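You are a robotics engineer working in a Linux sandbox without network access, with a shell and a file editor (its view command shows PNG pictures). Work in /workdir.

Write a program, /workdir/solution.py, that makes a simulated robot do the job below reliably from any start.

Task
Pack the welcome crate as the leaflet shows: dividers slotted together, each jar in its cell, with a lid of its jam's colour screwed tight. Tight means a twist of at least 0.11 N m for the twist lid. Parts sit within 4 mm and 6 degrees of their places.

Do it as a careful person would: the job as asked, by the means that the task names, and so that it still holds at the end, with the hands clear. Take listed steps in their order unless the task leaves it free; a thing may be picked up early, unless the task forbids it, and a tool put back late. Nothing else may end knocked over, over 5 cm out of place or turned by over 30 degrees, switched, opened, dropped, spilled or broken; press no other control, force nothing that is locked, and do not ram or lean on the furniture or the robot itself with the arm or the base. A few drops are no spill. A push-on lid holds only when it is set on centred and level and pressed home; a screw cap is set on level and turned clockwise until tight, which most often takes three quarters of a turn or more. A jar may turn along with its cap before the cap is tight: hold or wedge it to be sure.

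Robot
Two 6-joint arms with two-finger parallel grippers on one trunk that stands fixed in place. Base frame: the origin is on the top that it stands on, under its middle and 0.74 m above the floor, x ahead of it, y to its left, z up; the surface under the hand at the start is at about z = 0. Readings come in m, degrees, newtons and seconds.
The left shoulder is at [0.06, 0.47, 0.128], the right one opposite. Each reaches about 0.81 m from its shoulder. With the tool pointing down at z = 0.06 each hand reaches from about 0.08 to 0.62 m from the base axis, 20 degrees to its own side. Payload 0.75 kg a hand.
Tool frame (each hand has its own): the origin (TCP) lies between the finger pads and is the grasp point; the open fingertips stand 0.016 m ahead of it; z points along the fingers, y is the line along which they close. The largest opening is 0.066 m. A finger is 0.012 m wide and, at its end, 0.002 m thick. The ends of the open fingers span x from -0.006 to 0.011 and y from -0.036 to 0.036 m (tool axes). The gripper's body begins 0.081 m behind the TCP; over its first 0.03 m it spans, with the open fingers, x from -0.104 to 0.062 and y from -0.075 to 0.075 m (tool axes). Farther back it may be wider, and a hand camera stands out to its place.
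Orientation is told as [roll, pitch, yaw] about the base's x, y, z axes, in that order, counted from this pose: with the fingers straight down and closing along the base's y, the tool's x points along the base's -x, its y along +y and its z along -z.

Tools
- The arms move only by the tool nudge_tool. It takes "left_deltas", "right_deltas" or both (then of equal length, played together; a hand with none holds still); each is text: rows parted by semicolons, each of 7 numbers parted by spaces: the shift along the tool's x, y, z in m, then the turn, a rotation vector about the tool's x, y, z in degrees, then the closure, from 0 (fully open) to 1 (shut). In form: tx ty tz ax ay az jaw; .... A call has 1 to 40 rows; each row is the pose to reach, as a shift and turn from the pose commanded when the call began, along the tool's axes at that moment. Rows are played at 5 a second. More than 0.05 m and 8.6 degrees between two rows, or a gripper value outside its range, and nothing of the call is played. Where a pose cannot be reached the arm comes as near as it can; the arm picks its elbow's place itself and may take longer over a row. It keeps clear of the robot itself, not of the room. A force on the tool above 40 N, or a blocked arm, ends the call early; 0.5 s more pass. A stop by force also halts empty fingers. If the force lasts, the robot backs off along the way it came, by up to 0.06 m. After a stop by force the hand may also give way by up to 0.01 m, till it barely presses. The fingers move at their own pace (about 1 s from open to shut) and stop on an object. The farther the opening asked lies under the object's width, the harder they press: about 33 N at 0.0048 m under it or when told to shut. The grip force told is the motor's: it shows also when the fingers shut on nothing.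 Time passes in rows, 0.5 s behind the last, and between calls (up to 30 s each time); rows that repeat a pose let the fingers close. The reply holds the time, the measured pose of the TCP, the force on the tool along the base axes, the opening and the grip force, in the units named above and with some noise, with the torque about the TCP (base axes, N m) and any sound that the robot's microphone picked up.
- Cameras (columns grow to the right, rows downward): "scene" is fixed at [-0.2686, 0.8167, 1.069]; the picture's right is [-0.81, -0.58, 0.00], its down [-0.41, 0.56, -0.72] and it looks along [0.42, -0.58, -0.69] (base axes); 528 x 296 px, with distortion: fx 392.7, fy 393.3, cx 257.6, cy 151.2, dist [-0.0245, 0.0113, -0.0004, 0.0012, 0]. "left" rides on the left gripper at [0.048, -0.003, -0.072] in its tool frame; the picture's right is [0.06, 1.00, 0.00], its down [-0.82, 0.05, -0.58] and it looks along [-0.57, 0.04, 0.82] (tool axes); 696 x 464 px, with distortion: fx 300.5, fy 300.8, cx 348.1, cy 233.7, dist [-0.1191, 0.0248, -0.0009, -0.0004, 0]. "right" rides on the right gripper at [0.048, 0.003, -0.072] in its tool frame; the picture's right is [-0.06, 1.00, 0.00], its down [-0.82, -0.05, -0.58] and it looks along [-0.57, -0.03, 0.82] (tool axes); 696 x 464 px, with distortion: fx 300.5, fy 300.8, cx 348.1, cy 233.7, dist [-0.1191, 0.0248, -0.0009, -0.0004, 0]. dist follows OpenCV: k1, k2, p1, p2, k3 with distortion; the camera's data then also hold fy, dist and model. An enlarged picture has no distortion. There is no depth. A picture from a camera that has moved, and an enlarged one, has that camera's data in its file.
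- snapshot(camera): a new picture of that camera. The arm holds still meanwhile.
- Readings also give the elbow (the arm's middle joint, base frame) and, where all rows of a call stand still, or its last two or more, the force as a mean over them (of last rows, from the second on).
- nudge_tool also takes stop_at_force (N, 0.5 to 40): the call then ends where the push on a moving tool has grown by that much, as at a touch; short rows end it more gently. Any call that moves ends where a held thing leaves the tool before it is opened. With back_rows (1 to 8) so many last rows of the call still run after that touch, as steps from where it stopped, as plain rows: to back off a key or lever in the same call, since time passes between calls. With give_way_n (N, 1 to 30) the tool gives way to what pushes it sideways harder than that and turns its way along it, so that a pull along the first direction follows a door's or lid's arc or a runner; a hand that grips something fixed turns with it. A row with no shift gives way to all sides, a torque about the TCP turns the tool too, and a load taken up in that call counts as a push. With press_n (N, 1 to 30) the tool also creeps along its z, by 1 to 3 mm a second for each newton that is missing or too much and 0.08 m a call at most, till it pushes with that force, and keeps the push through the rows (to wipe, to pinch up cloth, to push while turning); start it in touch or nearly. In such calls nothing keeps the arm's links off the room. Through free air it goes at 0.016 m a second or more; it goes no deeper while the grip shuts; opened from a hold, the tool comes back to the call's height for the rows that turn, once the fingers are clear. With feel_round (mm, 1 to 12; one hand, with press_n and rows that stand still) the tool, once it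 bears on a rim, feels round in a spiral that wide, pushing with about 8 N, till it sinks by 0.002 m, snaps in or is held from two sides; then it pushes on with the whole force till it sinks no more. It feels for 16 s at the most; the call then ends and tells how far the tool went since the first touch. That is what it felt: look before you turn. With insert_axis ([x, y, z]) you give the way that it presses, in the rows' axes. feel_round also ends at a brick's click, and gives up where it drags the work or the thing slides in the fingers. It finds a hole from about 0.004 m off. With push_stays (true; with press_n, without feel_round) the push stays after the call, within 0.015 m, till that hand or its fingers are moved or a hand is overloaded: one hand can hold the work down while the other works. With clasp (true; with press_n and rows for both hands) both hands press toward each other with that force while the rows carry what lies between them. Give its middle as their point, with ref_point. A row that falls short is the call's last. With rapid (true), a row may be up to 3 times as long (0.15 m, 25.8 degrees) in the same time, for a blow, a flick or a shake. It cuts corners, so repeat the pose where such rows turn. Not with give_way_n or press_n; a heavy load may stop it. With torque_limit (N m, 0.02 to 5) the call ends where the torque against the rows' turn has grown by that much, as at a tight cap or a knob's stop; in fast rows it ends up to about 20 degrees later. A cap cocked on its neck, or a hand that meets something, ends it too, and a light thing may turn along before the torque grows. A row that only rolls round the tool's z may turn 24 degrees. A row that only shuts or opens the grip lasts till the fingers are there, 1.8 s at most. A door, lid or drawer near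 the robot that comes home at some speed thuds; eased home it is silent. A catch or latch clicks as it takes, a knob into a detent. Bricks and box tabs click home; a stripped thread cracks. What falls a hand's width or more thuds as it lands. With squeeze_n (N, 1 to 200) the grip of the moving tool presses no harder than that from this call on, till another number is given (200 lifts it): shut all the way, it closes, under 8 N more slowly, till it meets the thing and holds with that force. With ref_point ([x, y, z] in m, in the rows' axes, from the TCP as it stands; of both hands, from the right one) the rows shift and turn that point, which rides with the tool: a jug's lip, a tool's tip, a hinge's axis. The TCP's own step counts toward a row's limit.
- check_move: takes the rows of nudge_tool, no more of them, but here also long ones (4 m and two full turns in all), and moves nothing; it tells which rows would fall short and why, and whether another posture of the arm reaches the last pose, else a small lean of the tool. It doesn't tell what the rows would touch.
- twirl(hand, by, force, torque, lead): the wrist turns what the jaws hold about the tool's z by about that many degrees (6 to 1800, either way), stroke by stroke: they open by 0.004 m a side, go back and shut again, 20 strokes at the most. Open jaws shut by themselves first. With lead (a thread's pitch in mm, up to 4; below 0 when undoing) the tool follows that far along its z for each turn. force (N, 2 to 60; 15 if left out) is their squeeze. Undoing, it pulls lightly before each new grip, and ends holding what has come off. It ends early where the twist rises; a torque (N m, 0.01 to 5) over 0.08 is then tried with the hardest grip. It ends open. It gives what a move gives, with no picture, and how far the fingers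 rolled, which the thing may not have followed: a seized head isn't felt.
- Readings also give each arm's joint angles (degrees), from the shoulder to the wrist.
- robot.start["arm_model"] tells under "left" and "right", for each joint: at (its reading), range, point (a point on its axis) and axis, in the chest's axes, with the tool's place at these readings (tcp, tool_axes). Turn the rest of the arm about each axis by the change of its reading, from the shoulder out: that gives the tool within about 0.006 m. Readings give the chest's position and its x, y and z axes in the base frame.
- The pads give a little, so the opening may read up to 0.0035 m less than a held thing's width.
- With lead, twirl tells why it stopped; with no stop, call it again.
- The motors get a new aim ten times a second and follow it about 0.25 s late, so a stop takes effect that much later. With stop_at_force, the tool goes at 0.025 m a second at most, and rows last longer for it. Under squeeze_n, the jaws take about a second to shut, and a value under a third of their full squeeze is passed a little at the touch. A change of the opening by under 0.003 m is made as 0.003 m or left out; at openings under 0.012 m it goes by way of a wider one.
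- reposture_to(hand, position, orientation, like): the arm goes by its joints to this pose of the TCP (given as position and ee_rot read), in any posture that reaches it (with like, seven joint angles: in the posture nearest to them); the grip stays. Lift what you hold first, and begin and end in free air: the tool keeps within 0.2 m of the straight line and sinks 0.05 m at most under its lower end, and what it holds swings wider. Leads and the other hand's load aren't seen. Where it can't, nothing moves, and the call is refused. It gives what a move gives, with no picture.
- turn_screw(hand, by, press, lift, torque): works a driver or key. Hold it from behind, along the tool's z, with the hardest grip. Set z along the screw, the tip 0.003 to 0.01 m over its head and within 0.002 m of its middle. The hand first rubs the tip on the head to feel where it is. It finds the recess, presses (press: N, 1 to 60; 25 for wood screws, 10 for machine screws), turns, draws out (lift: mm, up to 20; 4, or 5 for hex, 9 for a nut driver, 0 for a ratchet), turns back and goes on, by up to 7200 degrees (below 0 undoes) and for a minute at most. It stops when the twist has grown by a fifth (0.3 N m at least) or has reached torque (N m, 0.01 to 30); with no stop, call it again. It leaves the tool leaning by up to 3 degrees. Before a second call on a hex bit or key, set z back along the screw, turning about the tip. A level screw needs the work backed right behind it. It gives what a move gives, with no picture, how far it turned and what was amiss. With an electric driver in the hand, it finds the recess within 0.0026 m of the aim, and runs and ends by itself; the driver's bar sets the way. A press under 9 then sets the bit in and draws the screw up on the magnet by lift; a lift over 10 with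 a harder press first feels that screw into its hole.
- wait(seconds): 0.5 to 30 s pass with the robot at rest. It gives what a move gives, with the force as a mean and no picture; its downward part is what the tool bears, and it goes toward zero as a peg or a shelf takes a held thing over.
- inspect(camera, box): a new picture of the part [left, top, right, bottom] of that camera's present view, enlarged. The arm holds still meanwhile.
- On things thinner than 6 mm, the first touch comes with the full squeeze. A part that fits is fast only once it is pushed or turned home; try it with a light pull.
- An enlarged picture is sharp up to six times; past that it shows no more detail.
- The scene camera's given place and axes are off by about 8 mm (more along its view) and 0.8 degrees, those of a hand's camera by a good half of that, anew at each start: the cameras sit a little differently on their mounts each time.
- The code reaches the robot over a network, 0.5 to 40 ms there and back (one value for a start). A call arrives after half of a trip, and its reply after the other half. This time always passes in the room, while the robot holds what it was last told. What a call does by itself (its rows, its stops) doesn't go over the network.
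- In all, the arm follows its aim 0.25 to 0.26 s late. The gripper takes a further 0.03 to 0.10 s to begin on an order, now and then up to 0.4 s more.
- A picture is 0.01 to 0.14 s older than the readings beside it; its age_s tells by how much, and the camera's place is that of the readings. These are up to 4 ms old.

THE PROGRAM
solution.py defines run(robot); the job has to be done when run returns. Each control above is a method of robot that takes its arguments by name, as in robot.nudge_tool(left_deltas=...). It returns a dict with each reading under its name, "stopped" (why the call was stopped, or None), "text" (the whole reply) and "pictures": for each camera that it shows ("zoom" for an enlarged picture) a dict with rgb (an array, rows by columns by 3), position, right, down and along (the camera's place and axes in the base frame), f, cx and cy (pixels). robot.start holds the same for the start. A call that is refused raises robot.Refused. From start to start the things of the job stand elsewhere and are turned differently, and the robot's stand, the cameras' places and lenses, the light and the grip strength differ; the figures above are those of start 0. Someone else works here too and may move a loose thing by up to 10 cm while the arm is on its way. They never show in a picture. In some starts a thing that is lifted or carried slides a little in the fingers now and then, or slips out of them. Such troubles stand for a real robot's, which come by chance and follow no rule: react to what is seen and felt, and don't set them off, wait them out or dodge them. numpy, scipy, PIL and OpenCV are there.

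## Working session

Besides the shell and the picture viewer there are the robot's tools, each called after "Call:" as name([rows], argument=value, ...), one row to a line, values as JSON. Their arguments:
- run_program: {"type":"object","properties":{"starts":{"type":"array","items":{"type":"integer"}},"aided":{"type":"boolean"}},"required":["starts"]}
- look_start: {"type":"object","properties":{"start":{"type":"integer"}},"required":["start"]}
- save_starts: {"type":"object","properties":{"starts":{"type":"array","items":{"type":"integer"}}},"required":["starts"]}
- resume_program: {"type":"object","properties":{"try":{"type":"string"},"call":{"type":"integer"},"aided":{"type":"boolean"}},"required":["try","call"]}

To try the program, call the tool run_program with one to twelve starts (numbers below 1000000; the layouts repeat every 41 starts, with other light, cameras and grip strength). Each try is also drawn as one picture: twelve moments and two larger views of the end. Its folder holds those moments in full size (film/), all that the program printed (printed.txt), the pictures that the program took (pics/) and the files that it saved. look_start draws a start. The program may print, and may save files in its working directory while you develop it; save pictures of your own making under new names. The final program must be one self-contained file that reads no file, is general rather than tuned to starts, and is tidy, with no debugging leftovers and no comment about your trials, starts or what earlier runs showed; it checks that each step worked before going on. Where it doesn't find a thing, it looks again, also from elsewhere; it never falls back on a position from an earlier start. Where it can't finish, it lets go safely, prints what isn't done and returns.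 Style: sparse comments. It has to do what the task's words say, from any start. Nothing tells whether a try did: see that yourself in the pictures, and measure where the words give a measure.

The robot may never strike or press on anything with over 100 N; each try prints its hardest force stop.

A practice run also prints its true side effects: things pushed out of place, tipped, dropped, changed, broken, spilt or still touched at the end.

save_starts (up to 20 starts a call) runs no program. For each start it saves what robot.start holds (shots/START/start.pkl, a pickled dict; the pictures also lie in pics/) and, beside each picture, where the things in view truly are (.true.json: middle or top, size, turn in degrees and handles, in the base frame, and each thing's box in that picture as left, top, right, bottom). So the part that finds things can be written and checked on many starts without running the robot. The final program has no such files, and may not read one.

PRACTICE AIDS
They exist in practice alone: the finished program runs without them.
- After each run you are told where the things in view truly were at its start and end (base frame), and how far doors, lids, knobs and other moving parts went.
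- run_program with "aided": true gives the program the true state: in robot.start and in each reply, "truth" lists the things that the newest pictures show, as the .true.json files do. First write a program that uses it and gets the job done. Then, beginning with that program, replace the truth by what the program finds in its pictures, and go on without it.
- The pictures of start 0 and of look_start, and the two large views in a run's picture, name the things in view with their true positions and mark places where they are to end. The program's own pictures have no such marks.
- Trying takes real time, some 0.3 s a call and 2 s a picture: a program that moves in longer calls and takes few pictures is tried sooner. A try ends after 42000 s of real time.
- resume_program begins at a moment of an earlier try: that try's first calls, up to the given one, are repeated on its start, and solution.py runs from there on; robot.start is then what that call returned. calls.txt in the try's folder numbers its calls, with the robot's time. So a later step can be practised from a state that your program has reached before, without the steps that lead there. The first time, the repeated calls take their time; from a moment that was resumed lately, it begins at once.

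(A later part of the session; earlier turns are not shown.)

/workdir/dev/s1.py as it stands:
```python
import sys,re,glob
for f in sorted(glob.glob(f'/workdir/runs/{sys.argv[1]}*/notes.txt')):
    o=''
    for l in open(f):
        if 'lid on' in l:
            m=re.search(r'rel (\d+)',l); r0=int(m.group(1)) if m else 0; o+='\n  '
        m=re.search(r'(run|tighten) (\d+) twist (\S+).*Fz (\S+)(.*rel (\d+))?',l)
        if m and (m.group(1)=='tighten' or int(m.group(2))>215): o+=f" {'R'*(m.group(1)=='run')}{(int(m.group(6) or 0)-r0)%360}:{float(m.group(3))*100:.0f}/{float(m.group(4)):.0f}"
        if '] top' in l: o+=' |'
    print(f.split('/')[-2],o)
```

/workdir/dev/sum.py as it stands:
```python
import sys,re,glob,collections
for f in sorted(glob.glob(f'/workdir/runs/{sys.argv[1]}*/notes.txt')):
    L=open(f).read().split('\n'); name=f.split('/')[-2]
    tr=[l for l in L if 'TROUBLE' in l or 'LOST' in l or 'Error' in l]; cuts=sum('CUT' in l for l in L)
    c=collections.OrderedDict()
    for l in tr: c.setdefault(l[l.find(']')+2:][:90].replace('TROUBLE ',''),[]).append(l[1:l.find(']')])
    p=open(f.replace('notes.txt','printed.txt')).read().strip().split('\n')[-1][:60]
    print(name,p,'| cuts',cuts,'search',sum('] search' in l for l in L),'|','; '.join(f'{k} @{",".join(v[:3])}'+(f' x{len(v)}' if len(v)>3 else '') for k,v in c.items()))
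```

```bash
cd /workdir && cat src/30_shapes.py src/40_finding.py; ls runs | tail -30
```

```text
# ---------------------------------------------------------------- shapes

CRATE_HALF, CRATE_HEIGHT, WALL, FLOOR = np.array([98, 67]) * MM, 46 * MM, 8 * MM, 6 * MM
PITCH = 62 * MM
LONG, SHORT, THICK, DIVIDER_HEIGHT = 179 * MM, 117 * MM, 6 * MM, 38 * MM
RACK_PITCH, RACK_FLOOR, RACK_TOP = 40 * MM, 8 * MM, 19 * MM
JAR_RADIUS, JAR_HEIGHT, NECK = 26 * MM, 66 * MM, 21 * MM
MOUTH, JAM = np.array([18.75, 65.7]) * MM, np.array([19.8, 54]) * MM
LID_RADIUS, LID_HEIGHT = 24.5 * MM, 12 * MM


def ring(radius, z, count=48):
    """Points on a level circle, with the directions along it."""
    a = np.arange(count) * 2 * np.pi / count
    c, s, zero = np.cos(a), np.sin(a), np.zeros(count)
    return np.c_[radius * c, radius * s, zero + z], np.c_[-s, c, zero]


def segment(a, b, step):
    a, b = np.asarray(a, float), np.asarray(b, float)
    count = max(int(norm(b - a) / step), 4)
    t = (np.arange(count)[:, None] + 1) / (count + 1)
    return a + (b - a) * t, np.tile(unit(b - a), (count, 1))


def joined(parts):
    return [np.concatenate(arrays) for arrays in zip(*parts)]


def box_edges(low, high, step):
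    c = corners(low, high)
    return joined(segment(c[i], c[i | bit], step) for i in range(8) for bit in (1, 2, 4) if not i & bit)


def silhouette(points, along, hull, eye):
    """The edge points that bound a convex body as seen from eye, with their outward directions."""
    normal = unit(np.cross(along, points - eye))
    side = normal @ (hull - eye).T
    low, high = side.min(1), side.max(1)
    keep = np.minimum(-low, high) < 0.03 * MM
    return points[keep], along[keep], (normal * np.sign(-low - high)[:, None])[keep]


def cylinder_outline(eye, radius, bottom, top):
    grazing = np.arctan2(eye[1], eye[0]) + np.arccos(min(radius / norm(eye[:2]), 1)) * np.array([1, -1])
    sides = [segment(rz(a) @ [radius, 0, bottom], rz(a) @ [radius, 0, top], 2 * MM) for a in grazing]
    ends = [ring(radius, z, 64) for z in (bottom, top)]
    return silhouette(*joined(sides + ends), joined(ends)[0], eye)


def through_box(eye, points, low, high):
    """Where the lines from eye (at 0) to the points (at 1) enter a box; inf where they miss it."""
    d = points - eye + 1e-12
    a, b = (low - eye) / d, (high - eye) / d
    enter, leave = np.minimum(a, b).max(-1), np.maximum(a, b).min(-1)
    return np.where(enter < leave, enter, np.inf)


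def level_with(eye, points, z):
    return eye + (points - eye) * ((z - eye[2]) / (points[:, 2] - eye[2]))[:, None]


class Shape:
    """How a kind of thing looks.

    Its outline has `colour` (or `filling`) inward and `ground` outward of it (mm); `edge` names the
    contrast across it. It is searched for on the plane z = `level`, in steps of `grain`, and has to
    score `least`; the share `agreement` of its outline has to lie on edges of the picture. It looks
    the same again after a turn by `period`, or any turn if that is 0.
    """
    filling, agreement = None, 0.65

    def sharp_outline(self, eye):
        return self.outline(eye)

    def confirmed(self, view, T):
        return True


class Lid(Shape):
    kind, ground, level, size, grain, period = "lid", "table", 8 * MM, 45 * MM, 1 * MM, 0
    inward, outward, least = (2, 5, 10, 16), (3, 5, 7), 0.7
    low, high = np.array([[-20, -20, 0], [20, 20, 12]]) * MM

    def __init__(self, colour):
        self.colour = self.edge = colour
        self.edges = joined(ring(r * MM, z * MM) for r, z in ((24.55, 0.3), (24.3, 11.2), (23.4, 12)))

    def outline(self, eye):
        return silhouette(*self.edges, self.edges[0], eye)


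class Jar(Shape):
    """An open jar, known by the patch of jam inside its bright rim."""
    kind, ground, level, size, grain, period = "jar", "glass", 62 * MM, 35 * MM, 1 * MM, 0
    inward, outward, least, edge = (1.5, 4, 8), (1, 2), 0.4, "rim"
    low, high = np.array([[-22, -22, 0], [22, 22, 66]]) * MM

    def __init__(self, colour):
        self.colour = colour

    def arc(self, eye, circle, within):
        points, along = ring(*circle, 64)
        keep = norm(level_with(eye, points, within[1])[:, :2]) < within[0]
        return points[keep], along[keep], np.cross(along, EZ)[keep]

    def outline(self, eye):
        return joined([self.arc(eye, MOUTH, JAM), self.arc(eye, JAM, MOUTH)])

    def sharp_outline(self, eye):
        """Seen steeply, the jam's far edge blurs into the glass of the neck."""
        slanting = norm(eye[:2]) > 0.6 * (eye[2] - JAR_HEIGHT)
        return self.outline(eye) if slanting else self.arc(eye, MOUTH, JAM + [1 * MM, 0])

    def confirmed(self, view, T):
        jam, rim, beyond = (apply(T, ring(r * MM, z * MM)[0]) for r, z in ((8, 59), (19.9, 66), (27, 66)))
        shown = view.shows(rim) & view.shows(beyond)
        jam, rim, beyond = (view.contrast("rim", view.pixels(p))[shown] for p in (jam, rim, beyond))
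        return shown.sum() > 12 and np.median(jam - rim) > 35 and np.median(beyond - rim) > 10


class TippedJar(Shape):
    """A jar on its side with the mouth toward +x, known by its jam and the bare neck."""
    kind, ground, level, size, grain, period = "tipped jar", "table", 26 * MM, 60 * MM, 1.5 * MM, 2 * np.pi
    inward, outward, least, filling, agreement = (1.5, 4), (2.5, 5), 0.6, "not table", 0.5
    low, high = np.array([[-33, -26, 0], [33, 26, 52]]) * MM
    upright = pose((-JAR_HEIGHT / 2, 0, JAR_RADIUS), ry(np.pi / 2))

    def __init__(self, colour):
        self.colour = self.edge = colour

    def outline(self, eye):
        eye = apply(inverse(self.upright), eye)
        body, neck = np.array([[23.8, 4.5, 47], [21.3, 55, 65.5]]) * MM
        parts = []
        for own, other in ((body, neck), (neck, body)):
            points, along, out = cylinder_outline(eye, *own)
            rays = np.array([level_with(eye, points + out * 2 * MM, z) for z in np.linspace(*other[1:], 12)])
            free = norm(rays[..., :2]).min(0) > other[0]
            keep = free & (np.abs(points[:, 2] - 51 * MM) > 4.5 * MM)
            parts.append([v[keep] @ self.upright[:3, :3].T for v in (points, along, out)])
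        points, along, out = joined(parts)
        return points + self.upright[:3, 3], along, out

    def confirmed(self, view, T):
        def look(name, radius, heights):
            points = apply(T @ self.upright, np.concatenate([ring(radius, z * MM)[0] for z in heights]))
            points = points[(points[:, 2] > JAR_RADIUS + radius / 2) & view.shows(points)]
            return view.likeness(name, view.pixels(points)).mean() if len(points) > 12 else 0
        return look("glass", NECK, (62, 65)) > 0.5 and look(self.colour, JAR_RADIUS, (6, 42)) > 0.4


class Crate(Shape):
    """The crate, with the places in it that have their divider, jar and lid."""
    kind, ground, level, size, grain, period = "crate", "not wood", 30 * MM, 170 * MM, 3 * MM, np.pi
    inward, outward, colour, edge = (4, 9, 18), (5, 10, 15), "wood", "wood"
    low, high = np.r_[-CRATE_HALF, 0], np.r_[CRATE_HALF, CRATE_HEIGHT]

    def __init__(self):
        self.edges = box_edges(self.low, self.high, 4 * MM)
        self.dividers, self.jars, self.lids = [], [], []

    @property
    def least(self):
        return 0.45 - 0.01 * len(self.jars + self.lids)

    def outline(self, eye):
        return silhouette(*self.edges, corners(self.low, self.high), eye)


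class Divider(Shape):
    kind, colour, edge, period = "divider", "brown", "brown", np.pi

    def __init__(self, length):
        self.length = length
        self.low = np.array([-length / 2, -THICK / 2, 0])
        self.high = np.array([length / 2, THICK / 2, DIVIDER_HEIGHT])

    def outline(self, eye):
        return silhouette(*box_edges(self.low, self.high, 1.2 * MM), corners(self.low, self.high), eye)


class DividerTop(Divider):
    """A divider in the crate, of which only the top face stands out."""
    edge = "ruddy"

    def outline(self, eye):
        points, along = segment(self.high * [-0.85, 0, 1], self.high * [0.85, 0, 1], 2 * MM)
        return joined((points + side * 2.8 * MM, along, np.tile(side, (len(points), 1))) for side in (EY, -EY))


class Rack(Shape):
    """The stand with the dividers that are still in it; the long one is at +y."""
    kind, ground, level, size, grain, period = "rack", "not brown", 40 * MM, 150 * MM, 2 * MM, 2 * np.pi
    inward, outward, least, colour, edge = (2, 4), (4, 7), 0.5, "brown", "brown"
    low, high = np.array([[-60, -45, 0], [60, 45, 46]]) * MM

    def __init__(self, holds):
        self.holds = holds

    def boxes(self):
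        return [(np.array([-length / 2, slot * RACK_PITCH - THICK / 2, RACK_TOP]),
                 np.array([length / 2, slot * RACK_PITCH + THICK / 2, RACK_FLOOR + DIVIDER_HEIGHT]))
                for slot, length in self.holds.items()]

    def outline(self, eye):
        points, along, out = joined(silhouette(*box_edges(*box, 3 * MM), corners(*box), eye)
                                    for box in self.boxes())
        keep = points[:, 2] > RACK_TOP + 2 * MM
        for box in self.boxes():
            keep &= np.isinf(through_box(eye, points + out * 2 * MM, *box))
        return points[keep], along[keep], out[keep]


class Fingers(Shape):
    """The ends of the open fingers, in the tool frame."""
    kind, edge, period = "fingers", "dark", 2 * np.pi

    def outline(self, eye):
        parts = []
        for finger in finger_sections(OPEN):
            tip, above = finger[:2]
            for a, b in ((tip[0], tip[2]), (tip[3], above[3]), (tip[0], above[0])):
                points, along = segment(a, b, 1 * MM)
                normal = unit(np.cross(along, points - eye))
                parts.append((points, along, normal * np.sign(normal @ (a - finger[:2].mean((0, 1))))[:, None]))
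        return joined(parts)


# ---------------------------------------------------------------- finding things

STANDING = np.array([10 * MM, 10 * MM, 6 * MM, 2 * DEG, 2 * DEG, 6 * DEG])
NEARBY = np.array([8 * MM, 8 * MM, 1 * MM, 0.2 * DEG, 0.2 * DEG, 4 * DEG])
SIGHTING_FLOOR = np.array([.25 * MM] * 3 + [.12 * DEG] * 3 + [0.4])
PIXEL_NOISE = 0.7


class Sighting:
    """A shape fitted to the edges of one picture, starting from a guess with some spread."""

    def __init__(self, view, shape, guess, spread, reach, start=None, clear=None):
        self.shape, self.arm, self.q = shape, view.arm, view.q
        self.pose = guess if start is None else start
        self.seen, self.agrees, self.doubt = 0.0, 0.0, spread
        scale = view.focal[0] / norm(guess[:3, 3] - view.eye)
        reach = max(reach * scale, 3)
        mask = view.open if clear is None else view.open & clear
        for reach in [*np.geomspace(reach, 2.5, int(np.log2(reach)) + 1), 2.5]:
            if not self.find_edges(view, reach, mask):
                self.agrees = 0.0
                return
            for _ in range(3):
                J, miss = self.misses(view)
                weight = 1 / (1 + (miss / max(0.6, reach / 4)) ** 2) / PIXEL_NOISE ** 2
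                pull = difference(self.pose, guess) / spread ** 2
                normal = J.T @ (J * weight[:, None]) + np.diag(spread ** -2.0)
                self.pose = nudged(self.pose, -np.linalg.solve(normal, J.T @ (weight * miss) + pull))
        J, miss = self.misses(view)
        self.agrees = np.sum(np.abs(miss) < max(1.0, 0.5 * MM * scale)) / self.tried
        self.doubt = np.sqrt(np.diag(np.linalg.inv(normal)))
        self.relative = inverse(view.camera) @ self.pose
        R = np.linalg.qr(np.c_[J, np.ones(len(J)), miss] * np.sqrt(weight)[:, None], "r")[:7]
        noise = np.linalg.cholesky(np.eye(7) + R[:, :7] * SIGHTING_FLOOR ** 2 @ R[:, :7].T)
        R = np.linalg.solve(noise, R)
        self.gain, self.rest = R[:, :6], R[:, 7]

    def find_edges(self, view, reach, mask):
        points, along, out = self.shape.sharp_outline(apply(inverse(self.pose), view.eye))
        if len(points) < 10:
            return False
        at, ahead, outside = (view.pixels(apply(self.pose, points + d * 1e-4)) for d in (0, along, out))
        tangent = unit(ahead - at)
        normal = tangent[:, ::-1] * [-1, 1]
        normal *= np.sign((normal * (outside - at)).sum(1))[:, None]
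        steps = np.arange(-reach - 1, reach + 1.01, 0.5)
        lines = at[:, None] + normal[:, None] * steps[:, None]
        visible = view.at(mask, lines) > 0
        profile = sum(view.contrast(self.shape.edge, lines + tangent[:, None] * d) for d in (-1.2, 0, 1.2)) / 3
        fall = (profile[:, :-4] - profile[:, 4:]) * (visible[:, :-4] & visible[:, 4:])
        steps = steps[2:-2]
        best = np.clip((fall * (1 - 0.4 * (steps / reach) ** 2)).argmax(1), 1, len(steps) - 2)
        rows = np.arange(len(at))
        a, b, c = (fall[rows, best + k] for k in (-1, 0, 1))
        offset = steps[best] + 0.25 * np.clip((c - a) / np.maximum(2 * b - a - c, 1e-6), -2, 2)
        shown = visible[rows, best] & visible[rows, best + 4] & visible[:, len(steps) // 2 + 2]
        self.tried, self.seen = shown.sum(), shown.mean()
        if self.tried < 10:
            return False
        good = shown & (b > max(4, 0.25 * np.median(b[shown])))
        self.points, self.normal = points[good], normal[good]
        self.edges = (at + normal * offset[:, None])[good]
        return good.sum() >= 10

    def misses(self, view):
        """How far the outline lies outside the edges found, and how that follows the pose."""
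        points = apply(self.pose, self.points)
        at = view.pixels(points + np.r_[[np.zeros(3)], np.eye(3) * 1e-5][:, None])
        miss = ((at - self.edges) * self.normal).sum(-1)
        slope = (miss[1:] - miss[0]).T / 1e-5
        return np.c_[slope, np.cross(points - self.pose[:3, 3], slope)], miss[0]

    def covers(self, view, point):
        eye, point = apply(inverse(self.pose), [view.eye, point])
        return np.isfinite(through_box(eye, point, self.shape.low, self.shape.high))


def match(view, shape, centre, radius, yaws):
    """The best place of a standing shape near centre, by the colours on both sides of its outline."""
    inner, outer = int(shape.size / shape.grain), int((shape.size + radius) / shape.grain)
    y, x = np.mgrid[-outer:outer + 1, -outer:outer + 1] * shape.grain
    pixels = view.pixels(np.stack([x + centre[0], y + centre[1], 0 * x + shape.level], -1))
    shown = view.at(view.open, pixels) > 0
    maps = [np.where(shown, view.likeness(name, pixels), 0.3).astype(np.float32)
            for name in (shape.filling or shape.colour, shape.ground)]
    best = 0.0, flat(*centre[:2])
    for yaw in yaws:
        eye = apply(inverse(flat(*centre[:2], yaw)), view.eye)
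        points, _, out = shape.outline(eye)
        if len(points) < 10:
            continue
        on, off = (level_with(eye, p, shape.level) @ rz(yaw).T for p in (points, points + out * MM))
        score = 1
        for image, depths in zip(maps, (-np.array(shape.inward), np.array(shape.outward))):
            spots = (on + (off - on) * depths[:, None, None]).reshape(-1, 3) / shape.grain
            spots = np.clip(np.round(spots).astype(int) + inner, 0, 2 * inner)
            kernel = np.zeros((2 * inner + 1,) * 2, np.float32)
            np.add.at(kernel, (spots[:, 1], spots[:, 0]), 1 / len(spots))
            score = score * cv2.matchTemplate(image, kernel, cv2.TM_CCORR)
        _, top, _, spot = cv2.minMaxLoc(score)
        if top > best[0]:
            best = top, flat(*(centre[:2] + (np.array(spot) - outer + inner) * shape.grain), yaw)
    return best


def in_range(view, point, farthest=0.52, steepest=58 * DEG):
    d = view.eye - point
    return (norm(d) < farthest) & (d[..., 2] > norm(d) * np.cos(steepest))


def round_patches(view, shape):
    """The middles of patches that have a round thing's colour and about its size."""
    depth = cv2.distanceTransform((view.likeness(shape.colour) > 0.5) * view.open, cv2.DIST_L2, 5)
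    rows, columns = np.nonzero((depth > 4) & (depth >= cv2.dilate(depth, np.ones((15, 15)))))
    found = []
    if len(rows):
        for point, radius in zip(view.on_plane(np.c_[columns, rows], shape.level), depth[rows, columns]):
            radius *= (point - view.eye) @ view.camera[:3, 2] / view.focal[0]
            if 6 * MM < radius < 36 * MM and in_range(view, point) and all(norm(point - p) > 12 * MM for p in found):
                found.append(point)
    return found


def large_patches(view, shape):
    mask = cv2.morphologyEx((view.likeness(shape.colour) > 0.5) * view.open, cv2.MORPH_CLOSE, np.ones((21, 21)))
    _, _, stats, middles = cv2.connectedComponentsWithStats(mask)
    found = []
    for area, point in zip(stats[1:, 4], view.on_plane(middles, shape.level)[1:]):
        area = area * ((point - view.eye) @ view.camera[:3, 2] / view.focal[0]) ** 2
        if area > (shape.size / 5) ** 2 and in_range(view, point, 0.58, 62 * DEG):
            found.append(point)
    return found


def on_table(view, T, radius):
    around = apply(flat(*T[:2, 3]), ring(radius, 0)[0])
    shown = view.shows(around)
    return shown.sum() > 8 and view.likeness("table", view.pixels(around))[shown].mean() > 0.3


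def sight(view, shape, known=()):
    """Every thing of this shape that the picture shows on the table, besides the known sightings."""
    found = []
    for point in large_patches(view, shape) if shape.period else round_patches(view, shape):
        if any(s.covers(view, point) for s in known):
            continue
        if shape.period:
            score, T = match(view, shape, point, 0.075, np.arange(0, shape.period, 7.5 * DEG))
            if score > 0.3:
                score, T = match(view, shape, T[:2, 3], 0.02, yaw_of(T) + np.arange(-6, 7, 2) * DEG)
        else:
            score, T = match(view, shape, point, 0.012, [0])
        if score < shape.least or not on_table(view, T, shape.size * 0.9 if shape.period else 0.045):
            continue
        sighting = Sighting(view, shape, T, STANDING, 3 * shape.grain)
        sighting.score = score
        if sighting.agrees > shape.agreement and sighting.seen > 0.5 and shape.confirmed(view, sighting.pose):
            found.append(sighting)
    found.sort(key=lambda s: -s.score * s.agrees)
    return [s for k, s in enumerate(found) if all(apart(s.pose, t.pose) > 0.04 for t in found[:k])]


def sight_all(view, shapes):
    found = []
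    for shape in shapes:
        found += sight(view, shape, found)
    return found
021_start38
021_start5
021_start9
022_start0
022_start1
022_start11
022_start2
022_start29
022_start3
022_start36
022_start38
022_start4
022_start6
022_start8
022_start9
023_start38
024_start3
025_start9
026_start13
026_start15
026_start17
026_start18
026_start19
026_start21
026_start22
026_start23
026_start25
026_start26
026_start38
026_start4
```

```bash
cd /workdir && python dev/s1.py 026 | cut -c1-170 | head -90
```

```text
026_start13 
   R250:13/20 | 258:11/28 264:16/24 270:20/24 270:25/34
   R249:14/18 | 256:4/21 263:9/19 269:10/20 270:16/20 270:19/23 270:21/28
   R249:14/16 | 256:3/26 264:7/25 270:10/25 270:14/26 270:22/24 270:14/27 270:21/27
   R250:12/17 | 257:3/26 264:12/26 270:11/22 270:19/23 270:20/32 271:27/32
   | 106:-4/33 130:1/32 155:-8/23 178:2/28 203:-2/29 227:1/27 251:5/31 258:7/25 265:15/24 268:17/24 270:29/27
   R251:11/13 | 258:11/30 266:13/29 270:19/30 271:28/31
026_start15 
   R244:8/10 | 251:9/18 258:7/14 266:15/14 270:16/16 271:21/20 271:20/22
   R249:10/6 | 256:10/20 263:15/30 269:16/22 270:25/32
   R248:16/8 | 255:11/23 262:12/21 269:15/20 270:25/29 270:24/28
   R248:12/12 | 255:8/30 262:13/28 270:19/29 271:25/28
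   R250:14/17 | 257:11/33 265:16/25 270:17/24 270:24/31
   R251:15/16 | 258:10/22 266:14/25 271:24/25 271:25/27
026_start17 
   R248:15/18 | 255:9/23 262:16/23 269:13/23 270:23/30 270:23/29
   R251:14/8 | 258:6/27 265:12/26 271:16/26 270:19/28 270:20/29
   R243:8/18 | 250:4/31 258:14/20 266:16/24 269:29/27
   R251:14/14 | 259:10/22 265:15/20 270:24/23 270:35/30
   R251:15/14 | 257:7/24 265:13/22 271:12/23 270:23/28 270:27/29
   R250:18/16 | 256:15/23 264:17/23 270:18/23 270:23/25
026_start18 
   R248:12/21 | 256:7/25 263:12/25 269:17/26 270:25/28 269:19/26
   R249:15/19 | 257:7/24 263:10/26 269:19/23 270:26/28
   R248:14/20 | 255:7/33 261:15/28 269:14/26 270:17/24 270:26/32
   R248:16/12 | 255:9/31 262:13/31 269:15/27 269:15/25 269:18/28 270:26/34
   R249:13/18 | 256:6/31 264:11/29 270:16/29 270:18/31 270:21/32
   R249:16/18 | 255:9/22 263:17/24 270:19/23 270:23/30
026_start19 
   R244:9/14 | 252:7/27 259:7/16 266:5/17 270:20/29 270:19/21 270:23/31
   R250:16/18 | 258:14/31 266:18/31 269:23/26
   R249:12/13 | 257:11/22 264:11/21 271:17/23 270:30/29
   R249:12/3 | 256:10/21 263:14/20 265:13/22 269:17/23 269:21/23 269:20/25
   R250:19/18 | 257:16/27 264:12/21 270:21/22 270:24/30
   R252:16/8 | 258:13/23 266:17/25 270:14/23 270:21/23 270:21/29
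026_start21 
   R250:13/16 | 256:2/28 264:12/29 270:18/26 270:20/24 270:18/27
   R248:10/16 | 255:6/28 262:12/29 269:10/31 271:22/25 271:23/23
   R249:10/19 | 257:3/26 263:15/27 270:22/28 270:23/26
   R248:11/11 | 255:6/26 263:8/24 269:14/24 270:22/30 271:27/34
   R249:13/18 | 257:8/21 264:9/26 270:16/27 270:21/26 270:18/27
   R251:14/14 | 258:9/30 265:16/26 270:23/21 270:27/35
026_start22 
   R245:18/18 | 253:8/22 260:16/22 268:20/31 271:31/31
   R244:12/14 | 252:4/17 259:13/17 266:18/24 270:20/22 271:20/25
   R248:16/12 | 255:11/34 263:16/25 270:24/24 270:39/32
   R247:16/17 | 254:12/19 262:13/17 266:11/30 269:24/22 270:27/25
   R248:17/18 | 254:12/24 260:17/22 265:17/23 270:24/27
   R250:15/11 | 257:14/28 263:18/32 270:22/28 270:26/32
026_start23 
   R249:12/8 | 256:8/31 264:13/26 | 270:12/20 269:21/31 269:15/21 269:18/32
   R249:10/18 | 257:5/24 264:9/23 270:14/23 271:21/21 271:22/26
   R247:12/11 | 254:7/31 262:14/28 269:19/26 270:20/27 270:23/27
   R247:8/20 | 254:7/30 262:12/28 269:16/26 270:20/28 269:15/28 270:20/24
   R249:12/19 | 256:7/26 262:12/23 270:12/25 270:17/26 270:18/27 270:21/28
   R249:14/19 | 256:8/24 263:12/25 269:16/22 270:21/27 270:21/28
026_start25 
   R249:16/18 | 256:7/30 263:11/20 269:23/34 270:19/29 270:19/21
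   R245:12/18 | 252:6/24 258:12/30 263:17/14 270:23/30 269:20/28
026_start26 
   R246:11/12 | 253:8/20 261:11/16 267:15/24 269:22/32 270:28/33
   R249:12/16 | 257:10/25 263:17/29 269:16/27 270:21/26
   R248:16/19 | 254:8/21 261:11/22 268:13/23 270:18/25 270:20/31 270:13/34
   R249:17/16 | 257:7/24 263:9/25 270:13/23 270:26/29 270:26/30
   R251:13/14 | 257:8/24 265:15/26 271:23/31 271:42/32
   R248:12/19 | 255:4/32 262:13/31 269:16/26 269:22/33 270:24/28
026_start38 
   R253:12/16 | 260:12/24 265:13/28 270:13/29 270:11/31 271:12/25 271:14/27 270:9/25 270:22/37 271:8/27
   R249:13/9 | 256:10/27 264:10/30 270:15/24 271:12/30 270:14/35 270:20/35
   R245:11/18 | 253:8/25 259:12/29 263:18/29 266:16/27 267:10/22 268:14/20 270:19/33
   R248:12/18 | 255:6/22 260:10/23 262:10/21 266:16/33 270:19/32 | 270:9/16 270:14/23 | 271:9/21 270:20/31
   R219:11/19 | 242:7/21 250:10/21 258:13/23 263:12/25 269:14/35 | 270:14/33 270:15/26 270:16/28
   R252:11/18 | 258:10/25 263:10/24 264:12/24 265:14/26 271:17/32 271:19/31
026_start4 
   R239:9/14 | 245:2/26 253:8/26 261:14/26 269:18/24 271:18/15 270:20/28
   R250:14/15 | 257:11/22 264:15/26 270:17/22 269:19/30 270:17/28 270:23/29
   R247:12/6 | 255:10/31 262:15/30 269:14/29 271:31/31
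   R251:14/17 | 257:8/24 265:16/25 270:20/28 271:28/25
   R248:11/12 | 255:7/31 263:13/30 270:19/30 269:25/30
   R251:15/19 | 258:6/30 265:20/31 271:12/22 271:25/35
```

```bash
cd /workdir; python dev/sum.py 026
```

```text
026_start13 The crate is packed. | cuts 1 search 0 | 
026_start15 The crate is packed. | cuts 0 search 0 | 
026_start17 The crate is packed. | cuts 0 search 2 | 
026_start18 The crate is packed. | cuts 2 search 1 | long divider the divider did not go home @110; short divider the divider did not go home @195; LOST lid gooseberry [ 0.19 -0.24  0.  ] @670; gooseberry lid the gooseberry lid does not show where it was @670
026_start19 The crate is packed. | cuts 0 search 0 | gooseberry lid the lid has been moved @665
026_start21 The crate is packed. | cuts 0 search 8 | 
026_start22 The crate is packed. | cuts 1 search 1 | damson jar it slipped out of the fingers @275
026_start23 The crate is packed. | cuts 2 search 7 | gooseberry lid the fingers missed the lid @706
026_start25 Not done: gooseberry lid, gooseberry lid, marmalade lid, mar | cuts 13 search 2 | marmalade jar it slipped out of the fingers @455; LOST jar marmalade [0.34 0.19 0.  ] @467; marmalade jar the marmalade jar does not show where it was @467; gooseberry lid the lid did not go onto the neck @672; gooseberry lid the right arm could not get to [ 0.27 -0.05  0.14] @679,688,697 x9; putting down the right arm could not get to [ 0.12 -0.13  0.05] @761; putting down the right arm could not get to [ 0.12 -0.18  0.05] @770; putting down the right arm could not get to [ 0.13 -0.23  0.05] @779; putting down something is in the way on the table @794; putting down it slipped out of the fingers @795
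026_start26 The crate is packed. | cuts 0 search 0 | 
026_start38 The crate is packed. | cuts 3 search 9 | short divider the divider did not go home @199,278; LOST jar damson [0.51 0.4  0.  ] @329; damson jar the damson jar does not show where it was @329; damson lid the fingers missed the lid @653
026_start4 The crate is packed. | cuts 4 search 15 | short divider the divider did not go home @267
```

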